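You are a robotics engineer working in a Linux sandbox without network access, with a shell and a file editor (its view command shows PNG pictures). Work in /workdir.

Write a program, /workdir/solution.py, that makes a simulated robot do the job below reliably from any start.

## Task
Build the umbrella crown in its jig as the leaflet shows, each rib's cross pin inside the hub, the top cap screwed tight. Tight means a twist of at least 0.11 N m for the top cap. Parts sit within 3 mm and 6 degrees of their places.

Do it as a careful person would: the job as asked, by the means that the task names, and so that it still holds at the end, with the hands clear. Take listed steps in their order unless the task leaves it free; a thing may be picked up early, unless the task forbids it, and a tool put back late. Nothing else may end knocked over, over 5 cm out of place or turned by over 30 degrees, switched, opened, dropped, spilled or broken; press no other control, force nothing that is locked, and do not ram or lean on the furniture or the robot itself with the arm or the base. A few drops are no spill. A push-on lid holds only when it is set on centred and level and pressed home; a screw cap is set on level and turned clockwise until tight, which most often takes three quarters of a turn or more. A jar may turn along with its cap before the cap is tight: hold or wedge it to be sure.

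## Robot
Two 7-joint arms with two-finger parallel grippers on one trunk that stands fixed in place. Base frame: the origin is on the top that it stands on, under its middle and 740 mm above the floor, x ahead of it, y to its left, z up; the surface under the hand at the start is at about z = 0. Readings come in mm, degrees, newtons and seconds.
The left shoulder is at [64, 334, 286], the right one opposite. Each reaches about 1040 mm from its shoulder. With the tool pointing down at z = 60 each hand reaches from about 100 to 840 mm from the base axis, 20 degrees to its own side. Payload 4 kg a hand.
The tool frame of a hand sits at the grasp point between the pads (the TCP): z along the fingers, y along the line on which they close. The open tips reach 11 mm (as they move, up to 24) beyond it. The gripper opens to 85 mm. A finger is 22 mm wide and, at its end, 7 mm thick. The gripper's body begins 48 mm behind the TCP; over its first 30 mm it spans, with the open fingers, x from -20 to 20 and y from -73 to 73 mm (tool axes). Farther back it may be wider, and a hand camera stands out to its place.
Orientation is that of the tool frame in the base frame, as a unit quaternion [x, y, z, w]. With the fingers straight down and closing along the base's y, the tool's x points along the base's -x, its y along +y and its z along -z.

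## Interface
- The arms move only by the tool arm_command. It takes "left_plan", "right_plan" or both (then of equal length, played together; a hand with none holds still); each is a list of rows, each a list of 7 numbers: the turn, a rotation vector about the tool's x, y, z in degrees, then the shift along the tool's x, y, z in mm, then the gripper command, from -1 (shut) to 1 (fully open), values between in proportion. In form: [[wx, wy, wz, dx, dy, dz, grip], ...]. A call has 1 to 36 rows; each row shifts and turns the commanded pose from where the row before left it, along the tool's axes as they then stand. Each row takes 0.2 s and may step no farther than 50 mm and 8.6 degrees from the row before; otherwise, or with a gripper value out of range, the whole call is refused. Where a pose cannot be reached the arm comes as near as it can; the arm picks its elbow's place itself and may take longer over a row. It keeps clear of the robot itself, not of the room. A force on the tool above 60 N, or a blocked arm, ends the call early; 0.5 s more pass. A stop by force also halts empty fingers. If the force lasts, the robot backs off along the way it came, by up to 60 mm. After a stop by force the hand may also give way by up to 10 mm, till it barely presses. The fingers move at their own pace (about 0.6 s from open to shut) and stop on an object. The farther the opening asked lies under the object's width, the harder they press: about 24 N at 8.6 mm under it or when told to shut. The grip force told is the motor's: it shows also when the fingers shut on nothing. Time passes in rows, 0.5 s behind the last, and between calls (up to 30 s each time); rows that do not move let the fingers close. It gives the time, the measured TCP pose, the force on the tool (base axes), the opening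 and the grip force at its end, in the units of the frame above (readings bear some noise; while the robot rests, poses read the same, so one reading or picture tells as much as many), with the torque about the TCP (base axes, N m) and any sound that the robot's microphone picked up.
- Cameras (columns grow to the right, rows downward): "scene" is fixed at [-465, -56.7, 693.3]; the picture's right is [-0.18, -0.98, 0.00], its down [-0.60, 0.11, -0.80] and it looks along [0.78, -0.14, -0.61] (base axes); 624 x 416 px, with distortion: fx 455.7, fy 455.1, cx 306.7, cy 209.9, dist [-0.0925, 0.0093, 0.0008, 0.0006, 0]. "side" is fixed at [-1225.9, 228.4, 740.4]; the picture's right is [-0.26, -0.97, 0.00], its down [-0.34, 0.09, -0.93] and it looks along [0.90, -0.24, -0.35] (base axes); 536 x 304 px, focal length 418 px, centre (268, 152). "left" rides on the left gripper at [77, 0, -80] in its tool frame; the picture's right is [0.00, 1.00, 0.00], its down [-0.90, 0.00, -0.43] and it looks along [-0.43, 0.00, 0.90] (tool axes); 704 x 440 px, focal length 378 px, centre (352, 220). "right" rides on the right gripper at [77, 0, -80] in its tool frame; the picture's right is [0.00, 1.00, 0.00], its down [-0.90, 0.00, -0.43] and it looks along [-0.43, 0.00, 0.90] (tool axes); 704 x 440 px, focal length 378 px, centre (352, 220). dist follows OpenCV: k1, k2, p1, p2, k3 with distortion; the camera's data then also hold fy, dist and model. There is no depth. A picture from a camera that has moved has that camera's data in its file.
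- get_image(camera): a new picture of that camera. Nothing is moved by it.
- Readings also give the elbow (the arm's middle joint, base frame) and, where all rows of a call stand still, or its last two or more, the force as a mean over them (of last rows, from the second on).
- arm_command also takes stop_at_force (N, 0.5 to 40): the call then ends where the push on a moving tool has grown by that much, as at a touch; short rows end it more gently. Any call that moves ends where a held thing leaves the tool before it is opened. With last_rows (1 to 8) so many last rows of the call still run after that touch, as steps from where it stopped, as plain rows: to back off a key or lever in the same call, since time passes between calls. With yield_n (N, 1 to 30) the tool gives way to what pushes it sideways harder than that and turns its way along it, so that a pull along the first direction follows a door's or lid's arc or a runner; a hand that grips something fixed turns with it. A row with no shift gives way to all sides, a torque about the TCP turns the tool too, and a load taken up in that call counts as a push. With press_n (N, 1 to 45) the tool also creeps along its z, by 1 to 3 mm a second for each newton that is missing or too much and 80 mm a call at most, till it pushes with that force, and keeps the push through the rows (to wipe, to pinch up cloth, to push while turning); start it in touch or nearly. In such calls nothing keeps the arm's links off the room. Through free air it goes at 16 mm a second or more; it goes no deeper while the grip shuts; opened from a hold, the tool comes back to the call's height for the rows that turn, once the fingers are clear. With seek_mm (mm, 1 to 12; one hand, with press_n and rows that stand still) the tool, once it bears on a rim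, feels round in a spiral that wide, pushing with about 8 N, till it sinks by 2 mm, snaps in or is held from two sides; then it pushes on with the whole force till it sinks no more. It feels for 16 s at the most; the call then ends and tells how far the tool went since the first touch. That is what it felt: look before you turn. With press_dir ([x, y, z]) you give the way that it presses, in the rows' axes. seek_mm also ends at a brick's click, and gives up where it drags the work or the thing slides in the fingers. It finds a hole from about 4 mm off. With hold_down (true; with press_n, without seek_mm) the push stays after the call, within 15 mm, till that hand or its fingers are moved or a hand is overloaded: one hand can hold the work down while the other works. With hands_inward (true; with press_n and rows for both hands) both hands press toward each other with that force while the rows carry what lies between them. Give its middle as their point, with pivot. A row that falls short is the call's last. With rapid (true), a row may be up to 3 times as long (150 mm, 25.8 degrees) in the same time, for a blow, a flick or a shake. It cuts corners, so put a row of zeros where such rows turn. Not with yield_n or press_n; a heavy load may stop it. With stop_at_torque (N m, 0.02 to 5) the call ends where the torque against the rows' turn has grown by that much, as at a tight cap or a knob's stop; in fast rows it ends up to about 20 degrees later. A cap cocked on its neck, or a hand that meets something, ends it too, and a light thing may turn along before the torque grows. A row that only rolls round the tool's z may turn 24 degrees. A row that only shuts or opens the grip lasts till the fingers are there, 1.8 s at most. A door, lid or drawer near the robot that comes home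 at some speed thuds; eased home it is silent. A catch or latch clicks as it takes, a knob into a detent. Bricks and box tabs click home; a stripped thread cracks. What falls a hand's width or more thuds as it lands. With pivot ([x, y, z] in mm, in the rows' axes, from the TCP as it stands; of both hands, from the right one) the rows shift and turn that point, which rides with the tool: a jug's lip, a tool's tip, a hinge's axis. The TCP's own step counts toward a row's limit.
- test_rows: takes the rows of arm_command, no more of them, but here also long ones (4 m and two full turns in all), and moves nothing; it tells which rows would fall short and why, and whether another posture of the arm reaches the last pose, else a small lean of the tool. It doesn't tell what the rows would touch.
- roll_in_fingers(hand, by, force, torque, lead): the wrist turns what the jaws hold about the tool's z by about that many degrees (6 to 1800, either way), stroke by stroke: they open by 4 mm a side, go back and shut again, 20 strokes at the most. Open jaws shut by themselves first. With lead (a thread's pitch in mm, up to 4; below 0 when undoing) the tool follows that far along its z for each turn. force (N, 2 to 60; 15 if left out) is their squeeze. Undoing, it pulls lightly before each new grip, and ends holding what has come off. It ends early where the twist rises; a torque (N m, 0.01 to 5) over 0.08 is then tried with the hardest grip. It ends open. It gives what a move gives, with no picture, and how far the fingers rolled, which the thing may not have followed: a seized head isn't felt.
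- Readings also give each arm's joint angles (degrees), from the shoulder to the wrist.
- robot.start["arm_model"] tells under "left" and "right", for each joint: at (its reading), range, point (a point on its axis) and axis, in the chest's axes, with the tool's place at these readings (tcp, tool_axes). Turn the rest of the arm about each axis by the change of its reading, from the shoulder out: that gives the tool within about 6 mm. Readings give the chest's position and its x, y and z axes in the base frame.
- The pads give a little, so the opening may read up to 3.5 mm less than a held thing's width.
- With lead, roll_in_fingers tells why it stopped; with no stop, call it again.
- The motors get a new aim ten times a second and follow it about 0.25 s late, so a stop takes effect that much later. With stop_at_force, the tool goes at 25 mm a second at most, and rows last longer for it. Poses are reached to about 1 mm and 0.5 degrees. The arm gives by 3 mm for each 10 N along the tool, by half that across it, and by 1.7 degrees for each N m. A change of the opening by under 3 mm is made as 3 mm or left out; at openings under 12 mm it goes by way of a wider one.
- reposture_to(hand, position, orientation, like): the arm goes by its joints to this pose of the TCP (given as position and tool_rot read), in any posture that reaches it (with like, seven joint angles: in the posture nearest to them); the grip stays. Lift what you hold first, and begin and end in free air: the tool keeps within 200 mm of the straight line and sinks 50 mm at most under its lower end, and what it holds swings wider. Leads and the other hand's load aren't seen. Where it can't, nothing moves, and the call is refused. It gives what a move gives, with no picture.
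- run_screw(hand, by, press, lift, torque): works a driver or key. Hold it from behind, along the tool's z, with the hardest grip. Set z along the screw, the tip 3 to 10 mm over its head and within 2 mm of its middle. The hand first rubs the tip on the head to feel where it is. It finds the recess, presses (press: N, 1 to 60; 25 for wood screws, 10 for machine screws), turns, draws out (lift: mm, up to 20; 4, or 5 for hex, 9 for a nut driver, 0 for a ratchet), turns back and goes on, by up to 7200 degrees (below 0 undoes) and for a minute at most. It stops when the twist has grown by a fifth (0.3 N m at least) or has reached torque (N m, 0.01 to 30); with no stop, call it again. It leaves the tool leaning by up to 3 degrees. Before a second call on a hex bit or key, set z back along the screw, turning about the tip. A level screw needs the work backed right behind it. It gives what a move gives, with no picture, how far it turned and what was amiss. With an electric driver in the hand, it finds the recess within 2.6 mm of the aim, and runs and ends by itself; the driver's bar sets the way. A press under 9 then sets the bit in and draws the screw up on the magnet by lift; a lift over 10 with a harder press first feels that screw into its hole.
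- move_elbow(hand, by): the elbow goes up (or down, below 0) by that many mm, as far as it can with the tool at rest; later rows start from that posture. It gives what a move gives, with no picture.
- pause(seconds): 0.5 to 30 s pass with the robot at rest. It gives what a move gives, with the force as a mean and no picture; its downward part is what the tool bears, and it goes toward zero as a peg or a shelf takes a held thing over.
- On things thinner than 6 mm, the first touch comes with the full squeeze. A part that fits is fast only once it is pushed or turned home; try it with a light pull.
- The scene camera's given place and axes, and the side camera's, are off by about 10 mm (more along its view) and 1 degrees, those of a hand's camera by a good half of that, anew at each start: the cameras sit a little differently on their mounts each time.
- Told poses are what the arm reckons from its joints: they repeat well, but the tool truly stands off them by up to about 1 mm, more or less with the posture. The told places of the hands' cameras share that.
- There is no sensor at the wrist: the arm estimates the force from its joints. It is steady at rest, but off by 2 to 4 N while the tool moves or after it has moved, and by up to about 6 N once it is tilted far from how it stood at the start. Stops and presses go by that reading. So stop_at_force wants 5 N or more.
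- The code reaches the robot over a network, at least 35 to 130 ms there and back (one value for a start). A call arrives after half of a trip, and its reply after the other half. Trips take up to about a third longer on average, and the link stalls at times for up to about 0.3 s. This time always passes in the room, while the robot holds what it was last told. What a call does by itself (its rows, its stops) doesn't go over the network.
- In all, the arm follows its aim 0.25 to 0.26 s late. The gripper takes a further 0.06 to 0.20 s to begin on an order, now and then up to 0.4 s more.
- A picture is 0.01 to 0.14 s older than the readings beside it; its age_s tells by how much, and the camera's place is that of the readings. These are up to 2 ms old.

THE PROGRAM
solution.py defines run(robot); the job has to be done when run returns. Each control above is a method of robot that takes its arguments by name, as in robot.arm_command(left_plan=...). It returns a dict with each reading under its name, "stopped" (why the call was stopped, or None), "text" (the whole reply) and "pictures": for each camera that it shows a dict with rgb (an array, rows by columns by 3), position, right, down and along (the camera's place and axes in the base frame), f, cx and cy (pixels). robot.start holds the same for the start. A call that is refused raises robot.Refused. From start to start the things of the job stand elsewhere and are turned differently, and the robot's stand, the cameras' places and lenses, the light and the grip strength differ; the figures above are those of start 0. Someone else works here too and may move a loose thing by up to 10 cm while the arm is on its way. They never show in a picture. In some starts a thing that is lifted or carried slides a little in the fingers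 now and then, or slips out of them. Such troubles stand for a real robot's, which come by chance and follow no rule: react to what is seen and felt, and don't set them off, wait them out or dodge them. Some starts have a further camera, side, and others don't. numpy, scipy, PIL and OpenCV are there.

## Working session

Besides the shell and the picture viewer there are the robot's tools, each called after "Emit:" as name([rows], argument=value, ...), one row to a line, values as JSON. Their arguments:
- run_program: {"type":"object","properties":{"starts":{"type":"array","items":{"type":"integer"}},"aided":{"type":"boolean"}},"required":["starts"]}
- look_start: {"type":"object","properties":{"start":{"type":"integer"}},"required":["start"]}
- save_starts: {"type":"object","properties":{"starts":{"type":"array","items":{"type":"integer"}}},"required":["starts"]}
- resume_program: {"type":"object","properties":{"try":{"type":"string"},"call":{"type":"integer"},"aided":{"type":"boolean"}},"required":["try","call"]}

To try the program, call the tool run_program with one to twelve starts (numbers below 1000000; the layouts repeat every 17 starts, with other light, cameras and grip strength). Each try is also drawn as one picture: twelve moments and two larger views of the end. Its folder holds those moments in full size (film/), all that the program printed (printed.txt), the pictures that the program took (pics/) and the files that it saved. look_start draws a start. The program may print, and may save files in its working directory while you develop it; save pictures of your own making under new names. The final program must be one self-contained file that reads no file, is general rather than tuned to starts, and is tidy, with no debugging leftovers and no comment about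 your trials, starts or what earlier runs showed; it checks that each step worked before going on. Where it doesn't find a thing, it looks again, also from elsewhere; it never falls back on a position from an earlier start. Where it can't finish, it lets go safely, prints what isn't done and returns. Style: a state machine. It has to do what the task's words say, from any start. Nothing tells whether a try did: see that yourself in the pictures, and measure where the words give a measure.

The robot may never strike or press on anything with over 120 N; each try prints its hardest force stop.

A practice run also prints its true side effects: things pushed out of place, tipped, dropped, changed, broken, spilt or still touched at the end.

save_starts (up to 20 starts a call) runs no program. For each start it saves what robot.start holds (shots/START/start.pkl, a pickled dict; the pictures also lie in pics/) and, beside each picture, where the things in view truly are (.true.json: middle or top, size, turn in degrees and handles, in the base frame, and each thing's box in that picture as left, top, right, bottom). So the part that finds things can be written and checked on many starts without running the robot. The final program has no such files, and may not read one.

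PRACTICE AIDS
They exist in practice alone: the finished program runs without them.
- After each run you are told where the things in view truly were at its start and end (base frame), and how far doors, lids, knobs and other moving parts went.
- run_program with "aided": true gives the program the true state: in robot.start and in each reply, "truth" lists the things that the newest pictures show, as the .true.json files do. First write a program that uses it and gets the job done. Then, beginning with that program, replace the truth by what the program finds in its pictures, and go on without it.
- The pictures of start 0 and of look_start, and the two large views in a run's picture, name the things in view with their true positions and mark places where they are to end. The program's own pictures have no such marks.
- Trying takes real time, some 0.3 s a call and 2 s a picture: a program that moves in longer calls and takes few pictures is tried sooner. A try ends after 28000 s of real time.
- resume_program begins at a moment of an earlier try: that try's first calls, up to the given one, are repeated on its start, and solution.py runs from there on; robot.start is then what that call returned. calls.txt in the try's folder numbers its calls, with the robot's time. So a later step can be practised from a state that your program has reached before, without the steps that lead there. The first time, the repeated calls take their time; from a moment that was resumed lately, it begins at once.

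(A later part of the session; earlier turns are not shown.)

```bash
cd /workdir && cat src/d_find.py
```

```text
# ---------------------------------------------------------------- finding things on the bench


def tinted(tints, colour):
    """How well tints lie in a colour's ranges of brightness, redness and blueness (0 to 1)."""
    low, high = np.array(colour, np.float32).T
    outside = np.maximum(low - tints, tints - high) / np.float32([0.3, 0.08, 0.1])
    return np.clip(0.5 - outside.max(-1), 0, 1)


WOOD = (-0.8, 0.6), (-0.1, 0.15), (-0.2, 0.12)
BLUE = (-1.0, 0.3), (-1.2, -0.34), (0.3, 1.2)
BLACK = (-4, -0.42), (-0.5, -0.06), (0.06, 0.6)
STEEL = (-0.6, 1.5), (-0.36, -0.1), (0.11, 0.45)
CREAM = (-0.3, 1.2), (-0.35, -0.09), (-0.2, 0.11)
BRASS = (-0.7, 1.5), (-0.3, 0.4), (-2.5, -0.28)
RED = (-1.2, 0.4), (0.27, 1.5), (-0.1, 0.6)
GREY = (-4, 1.5), (-0.43, -0.08), (0.08, 0.55)


class Chart:
    """A square lattice on a level."""

    def __init__(self, middle, half, cell, z):
        line = np.arange(-half, half + 0.1, cell)
        self.cell = cell
        self.points = np.stack(np.meshgrid(middle[0] + line, middle[1] + line, [z], indexing="ij"),
                               -1)[:, :, 0].astype(np.float32)

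    def read(self, view):
        """The tints that a view shows on the lattice, and where it shows them."""
        pixels = view.project(self.points).astype(np.float32)
        ahead = view.camera.local(self.points)[..., 2] > 0.4 * norm(self.points - view.camera.p)
        tints, clear = (cv2.remap(image, pixels, None, cv2.INTER_LINEAR)
                        for image in (view.tints, view.clear))
        return tints, clear * ahead.astype(np.float32)

    def mean(self, image, region, reach, yaw=0.0):
        """The image's mean over a region, a test of x and y, set on each cell and turned by yaw."""
        line = np.arange(-(reach // self.cell), reach // self.cell + 1) * self.cell
        x, y, _ = np.moveaxis(np.dstack(np.meshgrid(line, line, [0], indexing="ij")) @ turn_z(yaw), -1, 0)
        weights = region(x, y).astype(np.float32)
        return cv2.filter2D(image, -1, weights / weights.sum(), borderType=cv2.BORDER_CONSTANT)

    def overview(self, views, colour):
        """The share of the views that show each cell in a colour, and the best that any shows."""
        shown = [(tinted(tints, colour) * seen, seen) for tints, seen in map(self.read, views)]
        hits, seen = np.moveaxis(np.array(shown), 1, 0)
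        return hits.sum(0) / (seen.sum(0) + 0.1), hits.max(0), seen.max(0)


def find_jig(views):
    """The rough place of the blue disc, or None."""
    chart = Chart([300, 0], 800, 5, Jig.FLOOR)
    blue = chart.overview(views, BLUE)[0]
    score = (chart.mean(blue, lambda x, y: np.hypot(x, y) < Jig.RADIUS, 115)
             - chart.mean(blue, lambda x, y: np.abs(np.hypot(x, y) - 128) < 12, 140))
    return upright(chart.points.reshape(-1, 3)[score.argmax()] * [1, 1, 0]) if score.max() > 0.3 else None


def find_leaflet(views, jig):
    """The pose of the middle of the leaflet's lower edge, x pointing behind it, or None."""
    chart = Chart(jig.p, 600, 5, 0)
    _, wood, seen = chart.overview(views, WOOD)
    bench = np.maximum(wood, np.float32(norm(chart.points - jig.p) < Jig.RADIUS + 10))
    bench = cv2.morphologyEx(bench, cv2.MORPH_OPEN, np.ones((3, 3)))
    offsets, best = chart.points - jig.p, (0.0, None)
    for yaw in range(0, 360, 3):
        sheet = chart.mean(seen * (1 - bench), lambda x, y: (abs(x - 20) < 20) & (abs(y) < 210), 220, yaw)
        front = chart.mean(bench, lambda x, y: (abs(x + 12) < 12) & (abs(y) < 210), 220, yaw)
        sides = chart.mean(bench, lambda x, y: (abs(x - 20) < 20) & (abs(abs(y) - 235) < 25), 270, yaw)
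        score = sheet * front * sides * (offsets @ heading(yaw) > 100) * (norm(offsets) < 400)
        if score.max() > best[0]:
            best = score.max(), upright(chart.points.reshape(-1, 3)[score.argmax()], yaw)
    return best[1] if best[0] > 0.2 else None


class Walls:
    """The sides of the bare bench top, but for those that are open toward a free point of the room."""

    def __init__(self, views, jig, shoulders, free):
        chart = Chart(jig.p, 900, 10, 0)
        share, best, _ = chart.overview(views, WOOD)
        wood = cv2.morphologyEx(np.uint8(best > 0.8), cv2.MORPH_OPEN, np.ones((5, 5)))
        _, labels, sizes, _ = cv2.connectedComponentsWithStats(wood)
        large = 1 + np.flatnonzero(sizes[1:, cv2.CC_STAT_AREA] > 0.15 * wood.sum())
        inside = [chart.points[np.isin(labels, large)]] + [p + ring(100, 0, pitch=40)[0] for p in shoulders]
        sides = ConvexHull(np.vstack(inside)[:, :2]).equations
        self.sides = sides[sides[:, :2] @ free[:2] + sides[:, 2] < 0]
        self.bare = chart.points[cv2.erode(np.uint8(share > 0.6), np.ones((7, 7))) > 0]

    def distance(self, points):
        return -(points[:, :2] @ self.sides[:, :2].T + self.sides[:, 2]).max(1)


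class Kind:
    """What a sort of part looks like: its shape, colour and size, and how it repeats when turned.

    A rod has a half length. level is the height at which the part is laid out, and a two-sided
    part is the same when it is turned over.
    """

    def __init__(self, name, shape, colour, radius, height, period=None, length=0.0, level=0.0,
                 two_sided=False):
        self.name, self.shape, self.colour = name, shape, colour
        self.radius, self.height, self.length = radius, height, length
        self.period, self.level = period, level
        self.bulk = RIB_BULK if shape is RIB else shape
        self.middle = height / 2 * UP
        self.sides = [Pose(), Pose(height * UP, turn([180, 0, 0]))][:1 + two_sided]

    def axis(self, pose):
        """The direction of the long axis of a rib, or of the axis of another part."""
        return pose.R[:, 0 if self.shape is RIB else 2]

    def span(self, pose):
        """The heights of the lowest and the highest point."""
        heights = pose.apply(self.shape.points)[:, 2]
        return heights.min(), heights.max()

    @cached_property
    def facets(self):
        return ConvexHull(self.shape.points - self.middle).equations

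    def at_rest(self, pose, floor):
        """The pose into which the part would topple from this one on a floor."""
        normals = self.facets[:, :3] @ pose.R.T
        down = normals[np.argmin(-self.facets[:, 3] / np.maximum(-normals[:, 2], 0.01) ** 0.3
                                 + 99 * (normals[:, 2] > -0.75))]
        pose = pose.spun(pose.apply(self.middle), unit(np.cross(down, -UP)) * angle_between(down, -UP))
        return pose.shifted((floor - self.span(pose)[0]) * UP)

    def blobs(self, view, chart, tints, seen):
        """Strength and rough pose of each patch of this colour and size on a view's chart."""
        match = tinted(tints, self.colour) * seen
        ground = np.maximum(tinted(tints, WOOD), tinted(tints, BLUE) * (self.colour != BLUE))
        clutter = np.maximum(match, 0.7 * (1 - ground) * seen)
        rim = self.radius + (5 if self.length else 8 + self.height / 3)
        core, reach = max(2, 0.85 * self.radius), self.length + rim + 4
        yaws = np.arange(0, 180, 5.0) if self.length else [0.0]

        def away(x, y):
            return np.hypot(np.maximum(abs(x) - self.length, 0), y)

        scores = np.array([chart.mean(match, lambda x, y: away(x, y) <= core, reach, yaw)
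                           - chart.mean(clutter, lambda x, y: abs(away(x, y) - rim) < 3, reach, yaw)
                           for yaw in yaws])
        score = scores.max(0)
        peaks = np.argwhere((score > 0.2) & (score == maximum_filter(score, 11)))
        z = self.level + (self.height if self.height < 7 else self.height / 2)
        return [(score[i, k], upright(view.on_level(view.project(chart.points[i, k]), z),
                                      yaws[scores[:, i, k].argmax()]).at_height(self.level))
                for i, k in peaks]

    def settle(self, view, rough, screen=None):
        """Fits the shape near a rough pose."""
        step = max(0.5, norm(rough.p - view.camera.p) / 300)
        if self.length:
            yaws, spans = [-2, 0, 2, 178, 180, 182], ((20, step), (3, step))
        else:
            yaws, spans = np.arange(0, self.period or 1, 5), ((6, step), (6, step))
        pose = best_match(view, self.shape, [rough @ upright([0, 0, 0], yaw) for yaw in yaws],
                          grid(*spans, (0, 1), axes=rough.R), screen)
        return fit([view], self.shape, pose, [3, 3, 0, 0, 0, 4 if self.period else 0],
                   screen=screen, reaches=(3, 2, 1.5))

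    def recognise(self, view, rough, screen=None):
        """Like settle, but without support where a part of the same colour fits better."""
        found = self.settle(view, rough, screen)
        rivals = [k for k in KINDS.values() if k.colour == self.colour == BLACK and k is not self]
        if any(k.settle(view, rough, screen).support > found.support for k in rivals):
            return found._replace(support=0.0)
        return found


KINDS = {kind.name: kind for kind in (
    Kind("stand", STAND, BLUE, 26, 6, period=90),
    Kind("shaft", SHAFT, STEEL, 4.8, 118, period=60, length=50),
    Kind("runner", RUNNER, BLACK, 12.75, 32),
    Kind("spring", SPRING, STEEL, 7.4, 20, two_sided=True),
    Kind("hub", HUB, CREAM, 17.9, 21, period=60),
    Kind("rib", RIB, STEEL, 1.8, 6, period=360, length=50, level=12, two_sided=True),
    Kind("plate", PLATE, BRASS, 17, 9),
    Kind("washer", WASHER, RED, 11, 6, two_sided=True),
    Kind("cap", CAP, BLACK, 14, 18))}

# A stray is a part that was not found by the way in which such parts are laid out.
Sighting = namedtuple("Sighting", "pose score stray", defaults=[False])


class Bench:
    """What is known of the bench: the things that stay, and where the loose ones were seen."""

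    def __init__(self, jig, leaflet, walls, shoulders):
        self.jig, self.leaflet, self.walls = jig, leaflet, walls
        self.fixtures = [(jig, JIG), (Pose(), MAST)] + [(Pose(p * FLAT), ARM_BASE) for p in shoulders]
        self.fixtures += [(leaflet, LEAFLET)] if leaflet else []
        self.seen = {name: [] for name in KINDS}
        self.loose = {name: 6 if name == "rib" else 1 for name in KINDS}
        self.built, self.rest, self.shaft_waits = [], [], True

    def likely(self, name):
        """The best sightings of a kind, as many as there are loose parts of it."""
        return [s for s in self.seen[name] if s.score > 0.04][:self.loose[name]]

    def floor(self, point):
        return Jig.FLOOR if norm((point - self.jig.p)[:2]) < Jig.RADIUS else 0.0

    def screen(self, points, eye, grown=0.5):
        """Which points the fixtures hide from the eye."""
        return np.any([solid.hides(pose.local(points), pose.local(eye), grown)
                       for pose, solid in self.fixtures], 0)

    def sight(self, views, names, middle=None, half=560):
        """Where the views show each of the named kinds, the likeliest place first."""
        middle = self.jig.p if middle is None else middle
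        found = {name: [] for name in names}
        for view in views:
            centre = middle if half < 300 else view.on_level(view.centre + [0, 40], 0)
            chart = Chart(centre, min(half, 0.9 * view.camera.p[2]), 2.0, 10)
            tints, seen = chart.read(view)
            for name in names:
                kind = KINDS[name]
                blobs = [(strength, pose) for strength, pose in kind.blobs(view, chart, tints, seen)
                         if norm(pose.p - middle) < half
                         and not self.screen(pose.p[None] + 0.5 * kind.height * UP, view.camera.p, 4)[0]]
                for strength, pose in sorted(blobs, key=lambda b: -b[0])[:8 if kind.colour == STEEL else 3]:
                    match = kind.recognise(view, pose, self.screen)
                    if match.support > 0.45 and match.count > 25:
                        nearness = 300 / max(200, norm(match.pose.p - view.camera.p))
                        found[name].append(Sighting(match.pose, nearness * strength * match.support ** 3))
        return {name: merged(sightings) for name, sightings in found.items()}

    def update(self, views, middle=None, half=560):
        """Takes in new views; what they should have shown again and do not becomes doubtful."""
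        def in_view(point):
            return ((middle is None or norm(point - middle) < half)
                    and any(view.sees(point[None], 40)[0] and not self.screen(point[None], view.camera.p, 8)[0]
                            for view in views))

        strays = [s.pose.apply(KINDS[name].bulk.points) for name in KINDS for s in self.seen[name] if s.stray]
        names = [name for name in KINDS if name != "shaft" and self.loose[name] > sum(s.stray for s in self.seen[name])]
        fresh = self.sight(views, names, middle, half)
        if self.shaft_waits:
            fresh["shaft"] = [s._replace(pose=shaft_in(s.pose, views[-1])) for s in fresh["stand"]]
        for name, sightings in fresh.items():
            sightings[:] = [s for s in sightings if all(norm((points - s.pose.p)[:, :2]).min() > 12 for points in strays)]
            old = [s._replace(score=s.score * (0.2 if in_view(s.pose.p) and not s.stray else 1))
                   for s in self.seen[name] if s.stray or all(norm(s.pose.p - new.pose.p) > 16 for new in sightings)]
            self.seen[name] = merged(sightings + old)
        return fresh

    def take(self, name, place):
        """Notes that a hand has taken a part."""
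        if name == "rib" and place[2] > 8 and not self.floor(place):
            self.rest += [place] + [s.pose.p for s in self.likely(name) if not s.stray]
        self.forget(name, place)
        self.loose[name] -= 1
        self.seen[name], self.shaft_waits = self.likely(name), False

    def bare(self):
        """Places on the open bench, away from all things and from the ribs' rest."""
        rest = np.array(self.rest + [s.pose.p for s in self.likely("rib")] + [self.jig.p]) * FLAT
        return [p for p in self.walls.bare[(self.walls.bare[:, :2] // 10 % 3 == 0).all(1)]
                if norm(rest - p).min() > 95 and self.clearance([Pose(p)], np.array([[0, 0, 45, 45.0]])) >= 0]

    def lookouts(self, firsts, shoulders):
        """Places from which the whole bench in reach is seen, beginning with the likeliest ones."""
        start = [*firsts, self.jig.p][0]
        others = sorted(self.walls.bare, key=lambda p: norm(p - start))
        near = [p for p in others if norm(p - start) < 260] if norm(self.jig.p - start) > 260 else []
        places = []
        for group, apart in ((firsts, 100), (near, 200), ([self.jig.p], 55), (others, 200)):
            for p in group:
                if all(norm((p - q)[:2]) > apart for q in places) and norm((shoulders - p)[:, :2]).min() < 760:
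                    places.append(p * FLAT)
        return places

    def add_stray(self, name, pose):
        self.seen[name].insert(0, Sighting(pose, 10.0, True))

    def forget(self, name, place):
        self.seen[name] = [s for s in self.seen[name] if norm(s.pose.p - place) > 12]

    def things(self):
        """Name, pose and shape of each loose thing."""
        return [(name, s.pose, KINDS[name].bulk) for name in KINDS for s in self.likely(name)]

    def obstacles(self, but=None):
        """The solids that a hand has to keep off, but for the part at the place but."""
        return ([(pose, ARM_ROOM if shape is ARM_BASE else shape) for pose, shape in self.fixtures]
                + self.built + [(self.jig, DISC), (Pose(), self.walls)]
                + [(pose, shape) for name, pose, shape in self.things()
                   if but is None or name == "stand" or norm(pose.p - but) > 12])

    def known_bodies(self):
        """Convex bodies that span all the things whose place is known."""
        solids = self.fixtures + self.built + [thing[1:] for thing in self.things()]
        solids += [(self.leaflet, LEAFLET_FOOT)] if self.leaflet else []
        rim = self.jig.apply(ring(Jig.RADIUS, 0, pitch=12)[0])
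        return ([body for pose, shape in solids for body in shape.bodies(pose)]
                + [np.array([a, b, a + Jig.FLOOR * UP, b + Jig.FLOOR * UP]) for a, b in zip(rim, np.roll(rim, 1, 0))])

    def clearance(self, tools, balls, but=None):
        """The least distance from the obstacles of balls that ride on a tool at these poses."""
        centres = np.concatenate([tool.apply(balls[:, :3]) for tool in tools])
        radii = np.tile(balls[:, 3], len(tools))
        floor = (centres[:, 2] - radii)[radii > 10].min(initial=99)
        return min(floor, *[(solid.distance(pose.local(centres)) - radii).min()
                            for pose, solid in self.obstacles(but)])


def shaft_in(stand, view):
    """The shaft's pose in its stand: its flats lie along one pair of the stand's sides."""
    return best_match(view, SHAFT, [stand @ upright([0, 0, 6], yaw) for yaw in (0, 30)], np.zeros((1, 3)))


def has_slid(before, after, bodies):
    """Whether a part in the hand, which the bodies span in one view, shows elsewhere in a later one."""
    mask = before.covered(bodies) * before.clear
    edges = [norm(view.slopes[1]) / (norm(view.slopes[1]) + 4) for view in (before, after)]
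    first, second = [image - cv2.GaussianBlur(image, (0, 0), 4) for image in edges]
    lag = max(range(-40, 41), key=lambda lag: (mask * first * np.roll(second, -lag, 0)).sum())
    log("INHAND", lag)
    return abs(lag) > 3


def in_hand(view, shape, tool, held):
    """The pose of a part in the hand as a view shows it, if it may have slid or swung between the pads."""
    expected, axes = tool @ held, tool.R
    poses = [expected.spun(tool.apply(12 * UP), angle * axes[:, 1]) for angle in range(-16, 17, 2)]
    start = best_match(view, shape, poses, grid((7, 0.7), (0, 1), (8, 2), axes=axes))
    found = fit([view], shape, start, [2, 1.5, 2, 0, 4, 0], axes)
    log("REFIT", (tool.inverse() @ found.pose).p - held.p, turn_of(axes.T @ found.pose.R @ held.R.T), found.support)
    return tool.inverse() @ found.pose


def merged(sightings):
    """Joins the sightings of one place; the best of them gives the pose."""
    groups = []
    for sighting in sorted(sightings, key=lambda s: -s.score):
        near = [i for i, group in enumerate(groups) if norm(group.pose.p - sighting.pose.p) < 16]
        if near:
            groups[near[0]] = groups[near[0]]._replace(score=groups[near[0]].score + 0.3 * sighting.score)
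        else:
            groups.append(sighting)
    return sorted(groups, key=lambda s: -s.score)


# ---------------------------------------------------------------- finding a part however it lies


def unlike_disc(view, jig):
    """0 at the pixels that look like the jig's disc round them, whose sheen is nearly grey; else 1."""
    disc = view.covered([jig.apply(ring(Jig.RADIUS, Jig.FLOOR, pitch=12)[0])]) > 0
    if not disc.any():
        return 1
    signs = np.dstack([view.tints[..., 0] / 3, view.tints[..., 2] - view.tints[..., 1]])
    ground = np.where(disc[..., None], signs, np.median(signs[disc], 0))[::8, ::8]
    ground = cv2.resize(median_filter(ground, (11, 11, 1)), disc.shape[::-1])
    return np.where(disc, np.clip((norm(signs - ground) - 0.06) / 0.06, 0, 1), 1)


class Space:
    """How likely each cell of a block of space holds something of a kind's colour, by all views."""

    HALF, CELL, TOP = 160.0, 2.0, 146.0

    def __init__(self, views, kind, bench, middle):
        line = np.arange(-self.HALF, self.HALF + 0.1, self.CELL)
        self.points = np.stack(np.meshgrid(middle[0] + line, middle[1] + line, np.arange(1, self.TOP, self.CELL),
                                           indexing="ij"), -1).astype(np.float32)
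        colour = GREY if kind.colour in (STEEL, BLACK) else kind.colour
        mend = cv2.getStructuringElement(cv2.MORPH_ELLIPSE, (1, 1) if kind.length else (13, 13))
        known, self.masks, votes, voters = bench.known_bodies(), [], 0, 0.7
        for view in views:
            free = view.clear * (1 - cv2.dilate(view.covered(known), np.ones((5, 5))))
            hit = cv2.morphologyEx(tinted(view.tints, colour) * unlike_disc(view, bench.jig), cv2.MORPH_CLOSE, mend)
            self.masks.append((view, hit, free))
            image = np.dstack([free * (2.5 * hit - 1.5), free]).astype(np.float32)
            seen = view.sample(view.project(self.points), np.pad(image[1:-1, 1:-1], ((1, 1), (1, 1), (0, 0))))
            votes, voters = votes + seen[..., 0], voters + seen[..., 1]
        self.filled = np.maximum(votes / voters, 0)

    def at(self, points):
        return map_coordinates(self.filled, np.moveaxis((points - self.points[0, 0, 0]) / self.CELL, -1, 0), order=1)

    def agreement(self, shape, pose):
        """How well the shape's outline and the patches of the colour cover each other (0 to 1)."""
        both, either = 0, 200
        for view, hit, free in self.masks:
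            inside = view.covered(shape.bodies(pose))
            both += (inside * hit * free).sum()
            either += (np.maximum(inside, hit * cv2.dilate(inside, np.ones((11, 11)))) * free).sum()
        return both / either

    def lumps(self, radius, jig):
        """Frames in the middles of the fullest lone places about that large: low, or in the jig."""
        size = int(1.4 * radius / self.CELL) | 1
        mean = uniform_filter(self.filled, size, mode="constant")
        score = mean - uniform_filter(mean, (3 * size, 3 * size, 1), mode="constant")
        score *= (self.points[..., 2] < 36) | (norm(self.points[..., :2] - jig.p[:2]) < Jig.RADIUS)
        found, least = [], max(0.1, 0.4 * score.max())
        while len(found) < 4 and score.max() > least:
            found.append(Pose(self.points.reshape(-1, 3)[score.argmax()]))
            score[(np.abs(self.points - found[-1].p) < [2 * radius, 2 * radius, 40]).all(-1)] = 0
        return found

    def rods(self, radius):
        """Frames in the middles of the likeliest thin rods as long as a rib, x along them."""
        cloud, weights = self.points[self.filled > 0.4], self.filled[self.filled > 0.4]
        found, chance = [], np.random.default_rng(0)
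        while len(cloud) > 30 and len(found) < 6:
            a, b = cloud[chance.integers(len(cloud), size=(2, 4000))]
            keep = (norm(b - a) > 25) & (norm(b - a) < 115)
            if not keep.any():
                break
            middles, ways = (a + b)[keep] / 2, unit(b - a)[keep]
            sides = unit(np.cross(UP + [1e-3, 0, 0], ways))
            lines = middles[:, None] + np.arange(-104, 105, 2.0)[:, None] * ways[:, None]
            beside = np.minimum(*[self.at(lines + sign * (radius + 5) * sides[:, None]) for sign in (1, -1)])
            score = uniform_filter(np.maximum(self.at(lines) - beside, 0), (1, 57), mode="constant")
            i, k = np.unravel_index(score.argmax(), score.shape)
            if score[i, k] < 0.15:
                break
            frame = Pose(lines[i, k], np.stack([ways[i], sides[i], np.cross(ways[i], sides[i])], 1))
            for _ in range(3):
                local = frame.local(cloud)
                near = (np.abs(local) < [60, radius + 2.5, 3 * radius + 5]).all(1)
                if near.sum() > 8:
                    (dy, dz), (y, z) = np.polyfit(local[near, 0], local[near, 1:], 1, w=weights[near])
                    frame = frame @ Pose([0, y, z], turn(np.degrees([0, -dz, dy])))
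            found.append(frame)
            cloud, weights = cloud[~near], weights[~near]
        return found


def attitudes(kind):
    """The ways in which a part may be turned in the frame of a lump or a rod."""
    if kind.length:
        rolls = [turn([0, 90, 0]) @ turn_z(30)] if kind.name == "shaft" else [np.eye(3), turn([90, 0, 0])]
        return [turn_z(end + yaw) @ turn([0, pitch, 0]) @ roll
                for end, yaw, pitch, roll in product((0, 180), (-1.2, 0, 1.2), (-3, 0, 3), rolls)]
    tilts = [(0, 360), (20, 45), (42, 30), (64, 20), (85, 15)]
    tilts += [(180 - tilt, step) for tilt, step in tilts[:-1] if len(kind.sides) == 1]
    return [turn_z(yaw) @ turn([0, tilt, 0]) @ turn_z(spin) for tilt, step in tilts for yaw in range(0, 360, step)
            for spin in range(0, kind.period if kind.period and step == 360 else 1, 15)]


Find = namedtuple("Find", "pose support agreement merit")


def locate(views, kind, bench, middle):
    """The places, unknown so far, at which several views show a part of a kind; the best first."""
    space, shape = Space(views, kind, bench, middle), kind.shape
    if shape is SPRING:
        views, shape = [view.painted(hit) for view, hit, _ in space.masks], Shape(Drum(7.3, 0, 20))

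    def trials(poses, axes, spans, spread, bonus):
        matches = best_matches(views, shape, poses, grid(*spans, axes=axes), bench.screen)
        for way_up in (-1, 0, 1):
            for pose in [p for p in matches if round(p.R[2, 2]) == way_up][:2]:
                found = fit(views, shape, pose, spread, axes, bench.screen, (4, 3, 2, 1.5, 1.5))
                agreement = space.agreement(kind.shape, found.pose)
                sunk = max(0, -1.5 - kind.span(found.pose)[0])
                merit = found.support + agreement + 0.2 * np.log(found.count + 1) - 0.1 * sunk + bonus
                yield Find(found.pose, found.support, agreement, merit)

    finds = []
    for seed in space.rods(kind.radius) if kind.length else space.lumps(kind.radius, bench.jig):
        poses = [seed @ Pose(-R @ kind.middle, R) for R in attitudes(kind)]
        spans = ((24, 1.5), (2, 1), (6, 2)) if kind.length else ((5, 1), (5, 1), (12, 2))
        options = list(trials(poses, seed.R, spans, [3, 3, 3, 0 if kind.length else 8, 8, 8], 0))
        for floor in {bench.floor(seed.p), kind.level}:
            options += trials([kind.at_rest(pose, floor) for pose in poses], turn_z(seed.yaw),
                              (*spans[:2], (0, 1)), [3, 3, 0, 0, 0, 8], 0.12)
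        if options:
            best = max(options, key=lambda find: find.merit)
            rested = kind.at_rest(best.pose, bench.floor(best.pose.apply(kind.middle)))
            if not kind.length and norm(rested.apply(shape.points) - best.pose.apply(shape.points)).max() < 4:
                best = best._replace(pose=rested)
            centre = best.pose.apply(kind.middle)
            finds += [] if bench.screen(centre[None], centre + UP)[0] else [best]
    return sorted(finds, key=lambda find: -find.support - find.agreement)
```

```bash
cd /workdir && cat src/e_arm.py src/f_plan.py src/g_move.py
```

```text
# ---------------------------------------------------------------- one arm


class Trouble(Exception):
    """A step did not go as it should."""


class NoWay(Trouble):
    """The arm cannot go the way that was asked for."""


NO_LOAD = np.zeros((0, 4))


def floats(values):
    return [float(v) for v in values]


class Arm:
    """Commands, readings and kinematics of one arm."""

    UPPER_ARM, FOREARM, WRIST = 421.0, 314.0, 309.0

    def __init__(self, robot, hand):
        self.robot, self.hand, self.reply = robot, hand, robot.start
        model = robot.start["arm_model"][hand]
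        chest = Pose(robot.start["chest position"], np.array(robot.start["chest axes"]).T)
        self.zero, self.limits = np.array(model["at"]), np.array(model["range"])
        self.pivots = chest.apply(model["point"])
        self.axes = unit(np.array(model["axis"]) @ chest.R.T)
        self.flange = chest @ Pose(model["tcp"], np.array(model["tool_axes"]).T)
        self.shoulder = vec(*self.pivots[0, :2], self.pivots[1, 2])
        self.aim, self.grip = self.pose, 1.0
        self.home = self.pose.p
        self.mount, self.jig, self.walls, self.parked = np.zeros(6), None, None, False
        self.load, self.load_gap, self.failures = NO_LOAD, 0, []

    def read(self, name):
        return np.array(self.reply[f"{self.hand}_{name}"], float)

    @property
    def pose(self):
        return Pose(self.read("position"), Rotation.from_quat(self.read("tool_rot")).as_matrix())

    @property
    def joints(self):
        return self.read("joint angles")

    @property
    def gap(self):
        return float(self.read("finger_gap"))

    def has_lost_load(self):
        return self.gap < 0.55 * self.load_gap - 0.1

    def forward(self, joints):
        """The tool's pose and the joints' places and axes at these joint angles."""
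        link, places, axes = Pose(), [], []
        for pivot, axis, angle in zip(self.pivots, self.axes, joints - self.zero):
            places.append(link.apply(pivot))
            axes.append(link.R @ axis)
            R = turn(axis * angle)
            link = link @ Pose(pivot - R @ pivot, R)
        return link @ self.flange, np.array(places), np.array(axes)

    def base_angle(self, point):
        return np.sign(self.axes[0, 2]) * bearing(point - self.shoulder)

    def spans(self, pose, margin=10):
        """Whether the wrist's distance from the shoulder allows this pose."""
        return 243 + margin < norm(pose.p - self.WRIST * pose.R[:, 2] - self.shoulder) < 733 - margin

    def raised(self, pose, z):
        """The pose at another height, drawn in or out as far as the wrist's reach demands."""
        pose = pose.at_height(z)
        wrist = pose.p - self.WRIST * pose.R[:, 2] - self.shoulder
        near, far = np.sqrt(np.maximum(vec(256, 720) ** 2 - wrist[2] ** 2, 0))
        out = wrist * FLAT
        return pose.shifted(unit(out) * np.clip(norm(out), near, far) - out)

    def guess(self, pose, swing):
        """Rough joint angles for a pose, with the third joint at swing."""
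        wrist = pose.p - self.WRIST * pose.R[:, 2]
        far, upper, fore = norm(wrist - self.shoulder), self.UPPER_ARM, self.FOREARM
        bend = np.arccos(np.clip((far ** 2 - upper ** 2 - fore ** 2) / (2 * upper * fore), -1, 1))
        lift = np.degrees(np.arctan2(fore * np.sin(bend), upper + fore * np.cos(bend)))
        q = vec(self.base_angle(wrist) + 0.7 * swing, angle_between(wrist - self.shoulder, UP) - lift,
                swing, np.degrees(bend), 0, 0, 0)
        axes = self.forward(q)[2]
        q[4] = wrap(angle_about(axes[4], axes[5], np.cross(axes[4], pose.R[:, 2])), 180)
        for joint, axis in ((5, 2), (6, 0)):
            tool, _, axes = self.forward(q)
            q[joint] = angle_about(axes[joint], tool.R[:, axis], pose.R[:, axis])
        return q

    def inverse(self, pose, seed):
        """Joint angles for a pose near the seed, with the same third joint; or None."""
        q = seed.copy()
        for _ in range(25):
            tool, places, axes = self.forward(q)
            error = np.r_[pose.p - tool.p, 300 * np.radians(turn_of(pose.R @ tool.R.T))]
            if np.abs(error).max() < 0.2:
                return wrap(q)
            slope = np.vstack([np.cross(axes, tool.p - places).T, 300 * axes.T])
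            slope[:, 2] = 0
            step = np.degrees(slope.T @ np.linalg.solve(slope @ slope.T + 25 * np.eye(6), error))
            q += step * min(1, 25 / np.abs(step).max())
        return None

    def elbow_room(self, joints):
        """How much nearer to the walls the elbow might be."""
        if self.walls is None:
            return np.inf
        shoulder, elbow = self.walls.distance(np.array([self.shoulder, self.forward(joints)[1][3]]))
        return elbow - min(110, shoulder - 15)

    def within_limits(self, joints):
        """Whether joint angles keep off the joints' ends, and the elbow off the walls."""
        margin = vec(5, 3, 5, 1, 5, 2, 12)
        return (joints is not None and (joints > self.limits[:, 0] + margin).all()
                and (joints < self.limits[:, 1] - margin).all() and self.elbow_room(joints) > 0)

    def posture(self, poses):
        """Joint angles for the first pose from which all the poses are in reach, or None."""
        if not all(self.spans(pose) for pose in poses):
            return None
        for swing in (0, 15, -15, 30, -30, 42, -42):
            joints = [self.inverse(poses[0], self.guess(poses[0], swing))]
            for pose in poses[1:]:
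                if self.within_limits(joints[-1]):
                    joints.append(self.inverse(pose, joints[-1]))
            if self.within_limits(joints[-1]):
                return joints[0]
        return None

    def note(self, reply, aim):
        """Keeps a reply and the commanded pose; returns why the call stopped early, or None."""
        self.reply, why = reply, reply["stopped"]
        if why and "row's line" in why:
            way = unit(aim.p - self.aim.p)
            aim = aim.shifted(way * ((self.pose.p - aim.p) @ way))
        elif why:
            aim = self.pose
        self.aim = aim
        return why

    def shortfall(self):
        """Notices where the robot has silently kept the hand from its aim."""
        if norm(self.pose.p - self.aim.p) < 5.5 and norm(turn_of(self.pose.R.T @ self.aim.R)) < 4:
            return None
        self.aim = self.pose
        return "it fell short of its aim"

    def rows(self, poses, step):
        """Rows that lead in straight lines through the poses."""
        rows, last = [], self.aim
        for pose in poses:
            spin, shift = turn_of(last.R.T @ pose.R), pose.p - last.p
            n = int(max(1, np.ceil(norm(shift) / step), np.ceil(norm(spin) / 8)))
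            rows += [floats([*spin / n, *(last.R @ turn(spin * i / n)).T @ shift / n, self.grip])
                     for i in range(n)]
            last = pose
        return rows

    def move(self, *poses, step=35, rest=0, **options):
        """Goes straight through the poses; returns why it stopped early, or None."""
        rows = self.rows(poses, step) + [[0, 0, 0, 0, 0, 0, self.grip]] * rest
        for i in range(0, len(rows), 36):
            reply = self.robot.arm_command(**{f"{self.hand}_plan": rows[i:i + 36]}, **options)
            if reply["stopped"]:
                break
        why = self.note(reply, poses[-1] if poses else self.aim)
        return why if why or "press_n" in options else self.shortfall()

    def press(self, force, *poses, **options):
        """Presses straight down while it goes through the poses."""
        why = self.move(*poses, rest=2, press_n=force, press_dir=floats(-UP @ self.aim.R), **options)
        self.aim = self.pose if why else self.pose.shifted(-0.35 * force * UP)
        return why

    def screw(self, angle, torque):
        """Turns what lies between the fingers; returns how far, and whether the twist rose to the torque."""
        reply = self.robot.roll_in_fingers(hand=self.hand, by=angle, force=15, torque=torque, lead=1.0)
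        why = self.note(reply, self.aim)
        self.aim = self.pose
        self.ask_gap(self.gap)
        if why and "twist" not in why:
            raise Trouble(f"turning stopped: {why}")
        return reply.get("fingers rolled", 0.0), bool(why)

    def ask_gap(self, gap):
        """Sets the opening that the next rows ask for."""
        self.grip = float(np.clip(gap / 42.5 - 1, -1, 1))

    def set_gap(self, gap):
        self.ask_gap(gap)
        return self.move(rest=2)

    def swing_to(self, pose, joints):
        """Goes by the joints to a pose; returns why it did not arrive, or None."""
        try:
            reply = self.robot.reposture_to(
                hand=self.hand, position=floats(pose.p), like=floats(joints),
                orientation=floats(Rotation.from_matrix(pose.R).as_quat()))
        except self.robot.Refused as refusal:
            raise NoWay(str(refusal)) from refusal
        self.parked = False
        return self.note(reply, pose) or self.shortfall()

    def look(self):
        picture = self.robot.get_image(camera=self.hand)["pictures"][self.hand]
        return View(picture, self.hand, self.pose.p, self.gap, self.mount)


# ---------------------------------------------------------------- grips and plans


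@lru_cache(maxsize=None)
def hand_balls(gap):
    """Balls (x, y, z, radius) that cover the hand at an opening, in tool axes."""
    tip, y = tip_reach(gap), gap / 2
    side = [(x, y + 3.5, tip - z, 4.5) for x in (-7, 0, 7) for z in (4.5, 12, 20, 28)]
    side += [(0, y + 9, tip - 11, 8), (0, y + 9, tip - 24, 8), (0, y + 15, tip - 42, 14),
             (0, 42 + 0.3 * y, -58, 19), (0, 26, -68, 21), (84, 22, -93, 18), (-42, 12, -83, 19)]
    middle = [(0, 0, -68, 20), (0, 0, -112, 46), (55, 0, -95, 18), (84, 0, -93, 18), (0, 0, -165, 48),
              (48, 0, -168, 35), (0, 0, -230, 50), (0, 0, -305, 60)]
    return np.array(side + [(x, -y, z, r) for x, y, z, r in side] + middle, float)


@lru_cache(maxsize=None)
def finger_points(gap):
    """Points just inside the fingers and the palm at an opening, in tool axes."""
    ys = [side * (gap / 2 + y) for side in (1, -1) for y in (2, 6)]
    return np.array([*product((-10, 0, 10), ys, tip_reach(gap) - np.arange(0.5, 30, 2.5)), (0, 0, -46)])


def backed(tool, distance):
    """A tool pose drawn back along the fingers."""
    return tool.shifted(-distance * tool.R[:, 2])


def along(poses, pitch):
    """Poses a pitch apart on the straight lines through some that are all turned alike."""
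    return poses[:1] + [Pose(p, b.R) for a, b in zip(poses, poses[1:])
                        for p in np.linspace(a.p, b.p, int(norm(b.p - a.p) / pitch) + 2)[1:]]


# Where the fingers close on a part, how wide it is there, and how far their tips may pass that point.
Hold = namedtuple("Hold", "place width bites cost", defaults=[0])
# A straight way for a hand, the opening on it, and the joint angles with which it begins.
Plan = namedtuple("Plan", "arm way opening cost width joints", defaults=[0, None, None])

TIP_HEIGHT, CRUISE_HEIGHT, SAFE_HEIGHT, RIB_RADIUS = 130.0, 138.0, 160.0, 64.6
HANDOVER_COST = 80


class Step:
    """One part of the build: where it may be gripped, and where it ends in the jig.

    seat is the height of the part's foot in the crown, entry where it meets the crown on its way
    down, and end how far the hand takes it; it may bear that much (slack) higher. proof is the
    share of its edges that has to be seen in the crown.
    """

    def __init__(self, name, holds, seat, entry=TIP_HEIGHT, end=None, slack=2.0, sector=0, proof=0.4):
        self.name, self.kind, self.holds, self.sector, self.proof = name, KINDS[name], holds, sector, proof
        self.seat, self.entry, self.end, self.slack = seat, entry, end or seat, slack

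    def goals(self, jig):
        """The poses in which the part is right in the jig."""
        if self.name == "rib":
            return [jig @ upright([0, 0, 0], 60 * self.sector) @ Pose([RIB_RADIUS, 0, self.seat])]
        return [jig @ upright([0, 0, self.seat], yaw) for yaw in range(0, 360, self.kind.period or 15)]

    def balls(self, pose):
        """Balls that outline the part at a pose."""
        points = self.kind.bulk.points
        points = points[::len(points) // 60 + 1]
        return np.c_[pose.apply(points), np.full(len(points), 2.0)]

    def upper_side(self, part):
        """The part's pose, turned over if it is the same that way and then lies more upright."""
        return max((part @ side for side in self.kind.sides), key=lambda pose: pose.R[2, 2])

    @staticmethod
    def skew(held):
        """How far the fingers point from straight down the part, given its pose in the hand."""
        return angle_between(held.R[:, 2], -UP)

    @staticmethod
    def stands(held, width):
        """Whether a hand that holds the part so can stand it on a level."""
        balls = hand_balls(width)
        return (held.local(balls[:, :3])[:, 2] - balls[:, 3] > np.where(balls[:, 3] > 10, 4, -5)).all()

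    def grips(self, part, leans, floor):
        """Tool pose, opening, cost and width of each way to grip the part with level jaws."""
        axis = self.kind.axis(part)
        lying = abs(axis[2]) < 0.97
        yaws = (bearing(axis) + vec(0, 180) if lying
                else part.yaw + np.arange(0, 360, 60 if self.name == "shaft" else 15))
        spares = (11, 7) if self.name == "rib" else (16, 8)
        for side, yaw, hold in product(self.kind.sides, yaws, self.holds):
            pose = part @ side
            square = angle_about(heading(yaw + 90), pose.R[:, 2], UP)
            bites = (6.5, 3) if lying and part.tilt > 3 else hold.bites
            for lean, bite in product({*leans, square if len(leans) > 1 and abs(square) < 50 else 0}, bites):
                R, anchor = tool_down(yaw, lean), pose.apply(hold.place)
                behind = np.clip(0.3 * bite / np.tan(np.radians(max(abs(lean), 1))), 2, 11)
                corner = (anchor - np.copysign(behind, lean) * heading(yaw)) * FLAT
                corner[2] = max(anchor[2] - bite, floor + 0.7)
                tool = Pose(corner - R @ vec(np.copysign(11, lean), 0, tip_reach(hold.width)), R)
                held = tool.inverse() @ pose
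                if self.skew(held) > 91 and len(self.kind.sides) > 1:
                    continue
                if self.kind.shape.distance(held.local(finger_points(hold.width))).min() < 0:
                    continue
                cost = abs(lean) / 6 + 5 * (bite != bites[0])
                if self.skew(held) < (40 if self.name == "shaft" else 5):
                    cost += hold.cost
                elif self.name != "shaft" and self.stands(held, hold.width):
                    cost += hold.cost + 12 + self.skew(held) / 8
                else:
                    cost += HANDOVER_COST + 20 - hold.cost + abs(lean) / 6
                for spare in spares:
                    yield tool, hold.width + spare, cost + 6 * (spare != spares[0]), hold.width

    def in_jaws(self, held, gap):
        """The part's pose in the hand once the jaws have shut on it and turned it square to them."""
        kind, jaws = self.kind, vec(0, 1, 0)
        axis = kind.axis(held)
        grip = held.apply(kind.middle) + axis * ((tip_reach(gap) * UP - held.apply(kind.middle)) @ axis)
        held = held.spun(grip, np.cross(axis, jaws) / norm(np.cross(axis, jaws)) * (angle_between(axis, jaws) - 90))
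        if kind.length:
            axis, period = kind.axis(held), 180 if self.name == "rib" else 60
            edgewise = period / 2 * (gap > (4.7 if self.name == "rib" else 9.6))
            held = held.spun(grip, axis * wrap(angle_about(axis, held.R[:, 1], jaws) + edgewise, period))
        return min((held.shifted(-grip * jaws) @ side for side in kind.sides), key=self.skew)


RIB_HOLDS = [Hold((x, 0, 3), 3.7, (4,), cost) for x, cost in ((-12, 0), (6, 8), (-32, 12), (26, 20))]
STEPS = [
    Step("shaft", [Hold((0, 0, 80), 9, (18, 4)), Hold((0, 0, 28), 9, (4,), 20)], 12, entry=34, slack=10),
    Step("runner", [Hold((0, 0, 28), 25.6, (6, 1.5)), Hold((0, 0, 8), 17, (4,), 20)], 34, end=39),
    Step("spring", [Hold((0, 0, 15), 14.4, (8, 3))], 66, proof=0.3),
    Step("hub", [Hold((0, 0, 15), 35.4, (6, 2)), Hold((0, 0, 5), 18, (4,), 20)], 87.3),
    *[Step("rib", RIB_HOLDS, 103, entry=113, slack=1.2, sector=sector) for sector in range(6)],
    Step("plate", [Hold((0, 0, 6), 16.8, (1.3,)), Hold((0, 0, 1.5), 33.6, (3,), 20)], 108.3, slack=1.5, proof=0.52),
    Step("washer", [Hold((0, 0, 3), 21.6, (2.1,))], 117.3),
    Step("cap", [Hold((0, 0, 10), 27.2, (6, 1))], 123.3, end=127.1)]


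def best_plan(bench, options, but=None, least=1.5, allowed=None):
    """The best of the plans that has room and is in reach, with its joint angles; or None."""
    def shunned(plan):
        end = plan.way[-1]
        fails = sum(norm(end.p - bad.p) < 40 and (end.R * bad.R).sum() > 2.8 for bad in plan.arm.failures)
        return plan._replace(cost=plan.cost + 25 * fails)

    best = None
    for plan in sorted(map(shunned, options), key=lambda option: option.cost):
        if best and plan.cost >= best.cost:
            break
        if not all(map(plan.arm.spans, plan.way)):
            continue
        room = bench.clearance(along(plan.way, 12), hand_balls(plan.opening), but)
        cost = plan.cost + 1.5 * max(0, 6 - room)
        if room < least or (best and cost >= best.cost) or (allowed and not allowed(plan)):
            continue
        arm, aloft = plan.arm, plan.arm.raised(plan.way[0], max(SAFE_HEIGHT, plan.way[0].p[2]))
        joints = arm.posture(plan.way)
        if joints is not None and arm.within_limits(arm.inverse(aloft, joints)):
            cost += abs(joints[2]) / 8 + max(0, 35 - joints[3]) / 3 + max(0, 15 - joints[5])
            cost += max(0, abs(joints[6]) - 120) / 15 + abs(joints[6] - arm.joints[6]) / 50
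            if not best or cost < best.cost:
                best = plan._replace(cost=cost, joints=joints)
    return best


def free_way(bench, arm, goal, joints, balls):
    """The poses that lead up to a swing by the joints, those that lead down to the goal, and the joints between."""
    def climb(pose, z):
        return [pose] + [arm.raised(pose, level) for level in sorted({SAFE_HEIGHT, z}) if level > pose.p[2] + 1]

    best = None
    for z in np.arange(SAFE_HEIGHT, 481, 25):
        up, down = climb(arm.aim, z), climb(goal, z)
        a, b = arm.inverse(up[-1], arm.joints), arm.inverse(down[-1], joints)
        if a is None or b is None or (np.abs(b) > arm.limits[:, 1]).any():
            continue
        swing = np.linspace(a, b, int(np.abs(b - a)[:6].max() / 2 + abs(b - a)[6] / 12) + 2)
        room = 99
        if bench:
            aloft = [pose for pose in along(up, 20) + along(down, 20) if pose.p[2] > SAFE_HEIGHT - 2]
            room = min(bench.clearance([arm.forward(q)[0] for q in swing], balls),
                       bench.clearance(aloft, balls) + 12, min(map(arm.elbow_room, swing)) + 15)
        cost = z / 50 + max(0, 18 - room)
        if room > 1 and (not best or cost < best[0]):
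            best = cost, (up[1:], down[::-1], b)
        if room > 18:
            break


def plan_handover(bench, step, giver, held, taker, spots):
    """Plans for both hands by which the other one takes the part from above; or None for both."""
    own, pairs = hand_balls(round(giver.gap)), []
    for side in step.kind.sides:
        for tool, opening, cost, width in step.grips(Pose(), [0], -np.inf):
            tool, other = held @ side @ tool, hand_balls(opening)
            centres = np.array([pose.apply(other[:, :3]) for pose in along([backed(tool, 70), tool], 5)])
            room = (norm(centres[:, :, None] - own[:, :3]) - other[:, 3:] - own[:, 3]).min()
            if room > 1.5:
                pairs.append((cost - 3 * min(room, 12), tool, opening, width))
    middle, across = held.apply(step.kind.middle), unit(giver.shoulder - taker.shoulder)
    for _, tool, opening, width in sorted(pairs, key=lambda pair: pair[0])[:3]:
        apart = unit(tool.R[:, 2] - UP)
        level = turn(unit(np.cross(apart, across)) * angle_between(apart, across))
        for z, spot in product((170, 260), spots):
            options = []
            for yaw, roll in product((0, -25, 25), range(0, 360, 30)):
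                giving = Pose(spot + z * UP, turn_z(yaw) @ turn(roll * across) @ level) @ Pose(-middle)
                taking = giving @ tool
                if max(giving.R[2, 2], taking.R[2, 2]) < 0.1:
                    options.append([Plan(giver, [giving, backed(giving, 70)], round(giver.gap) + 16),
                                    Plan(taker, [backed(taking, 70), taking], opening, 0, width)])
            options = [[best_plan(bench, [plan], least=10) for plan in pair] for pair in options
                       if all(plan.arm.spans(pose) for plan in pair for pose in plan.way)]
            if any(map(all, options)):
                return min(filter(all, options), key=lambda pair: pair[0].cost + pair[1].cost)
    return None, None


# ---------------------------------------------------------------- both arms over the bench


class Hands:
    """Moves one arm at a time over the bench and keeps the other out of its way."""

    def __init__(self, robot):
        self.arms = [Arm(robot, "right"), Arm(robot, "left")]
        self.arm, self.bench = self.arms[0], None

    @property
    def other(self):
        return self.arms[self.arm is self.arms[0]]

    def go(self, *poses, **options):
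        self.insist(self.arm.move(*poses, **options))

    def insist(self, why):
        if why:
            raise Trouble(f"the {self.arm.hand} arm stopped: {why}")
        if self.arm.has_lost_load():
            raise Trouble(f"the {self.arm.hand} hand has lost its part")

    def travel(self, goal, joints=None, detour=True):
        """Takes the hand up, over the things on the bench, and down to the goal."""
        arm = self.arm
        joints = arm.posture([goal]) if joints is None else joints
        if joints is None:
            raise Trouble("a place is out of reach")
        way = free_way(self.bench, arm, goal, joints, np.vstack([hand_balls(round(arm.gap)), arm.load]))
        try:
            if way is None:
                raise NoWay("there is no free way for the hand")
            up, down, nearby = way
            if up:
                self.go(*up, step=45)
            self.insist(arm.swing_to(down[0], nearby))
        except NoWay as refusal:
            log("NOWAY", refusal)
            if not (detour and self.bench):
                raise
            place = self.bench.jig.p + 300 * UP
            self.travel(Pose(place, tool_down(bearing(arm.shoulder - place))), detour=False)
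            return self.travel(goal, joints, detour=False)
        self.go(*down[1:], rest=2)

    def park(self, arm):
        """Folds an arm up over its own base."""
        if not arm.parked:
            self.arm = arm
            joints = vec(arm.base_angle(arm.home), -2, 0, 22, 0, 113, np.clip(arm.joints[6], -90, 90))
            self.travel(arm.forward(joints)[0], joints)
            arm.parked = True

    def use(self, arm):
        """Gives the bench to one arm."""
        self.park(self.arms[arm is self.arms[0]])
        self.arm = arm
        if arm.jig is None:
            self.calibrate(self.bench.jig)

    def look_round(self, place):
        """Four views from a place high over the bench."""
        arm, views = self.arm, []
        inward = bearing(arm.shoulder - place)
        for angle in vec(135, 45, -45, -135) * np.copysign(1, arm.joints[6]):
            self.travel(Pose(place, tool_down(inward + angle)))
            views.append(arm.look())
        return views

    def look_at(self, place):
        """Up to four views of a place on the bench, from as near as there is room."""
        def reach(arm):
            return norm((place - arm.shoulder)[:2]) - 330 * (arm is self.arm) * (norm((place - arm.shoulder)[:2]) < 680)

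        self.use(min(self.arms, key=reach))
        arm, views = self.arm, []
        arm.ask_gap(85)
        inward, toward = bearing(arm.shoulder - place), unit((self.bench.jig.p - place) * FLAT)
        for yaw in inward + vec(135, 45, -45, -135) * np.copysign(1, arm.joints[6]):
            options = [Plan(arm, [arm.raised(Pose(place + 30 * heading(yaw) + aside * toward, tool_down(yaw)), z)], 85,
                            z / 4 + aside / 3) for z, aside in product((210, 260, 310, 360), (0, 50, 100, 150))]
            plan = best_plan(self.bench, options, least=15)
            if plan:
                self.travel(plan.way[0], plan.joints)
                views.append(arm.look())
        return views

    def calibrate(self, near):
        """Learns how the camera sits and where this arm finds the jig; returns the views."""
        arm, views = self.arm, []
        inward, place = bearing(arm.shoulder - near.p), near.p + 185 * UP
        side = np.copysign(1, arm.joints[6])
        arm.ask_gap(85)
        self.travel(Pose(place + (0 if self.bench else 200) * UP, tool_down(inward + 90 * side)))
        self.go(Pose(place, arm.aim.R), rest=2)
        views.append(arm.look())
        self.travel(Pose(place, tool_down(inward - 90 * side)))
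        views.append(arm.look())
        for shift in (-45, 45):
            self.go(Pose(place + arm.aim.R @ vec(20, shift, 0), arm.aim.R), rest=2)
            views.append(arm.look())
        mount, jig = calibrate(views, near)
        log("CAL", arm.hand, mount, jig.pose.p, jig.pose.yaw, jig.support)
        if jig.support < 0.55:
            raise Trouble("the jig is not seen clearly")
        turns = round((near.yaw - jig.pose.yaw) / 60) if self.bench else 0
        arm.mount, arm.jig = mount, jig.pose @ upright([0, 0, 0], 60 * turns)
        return views
```

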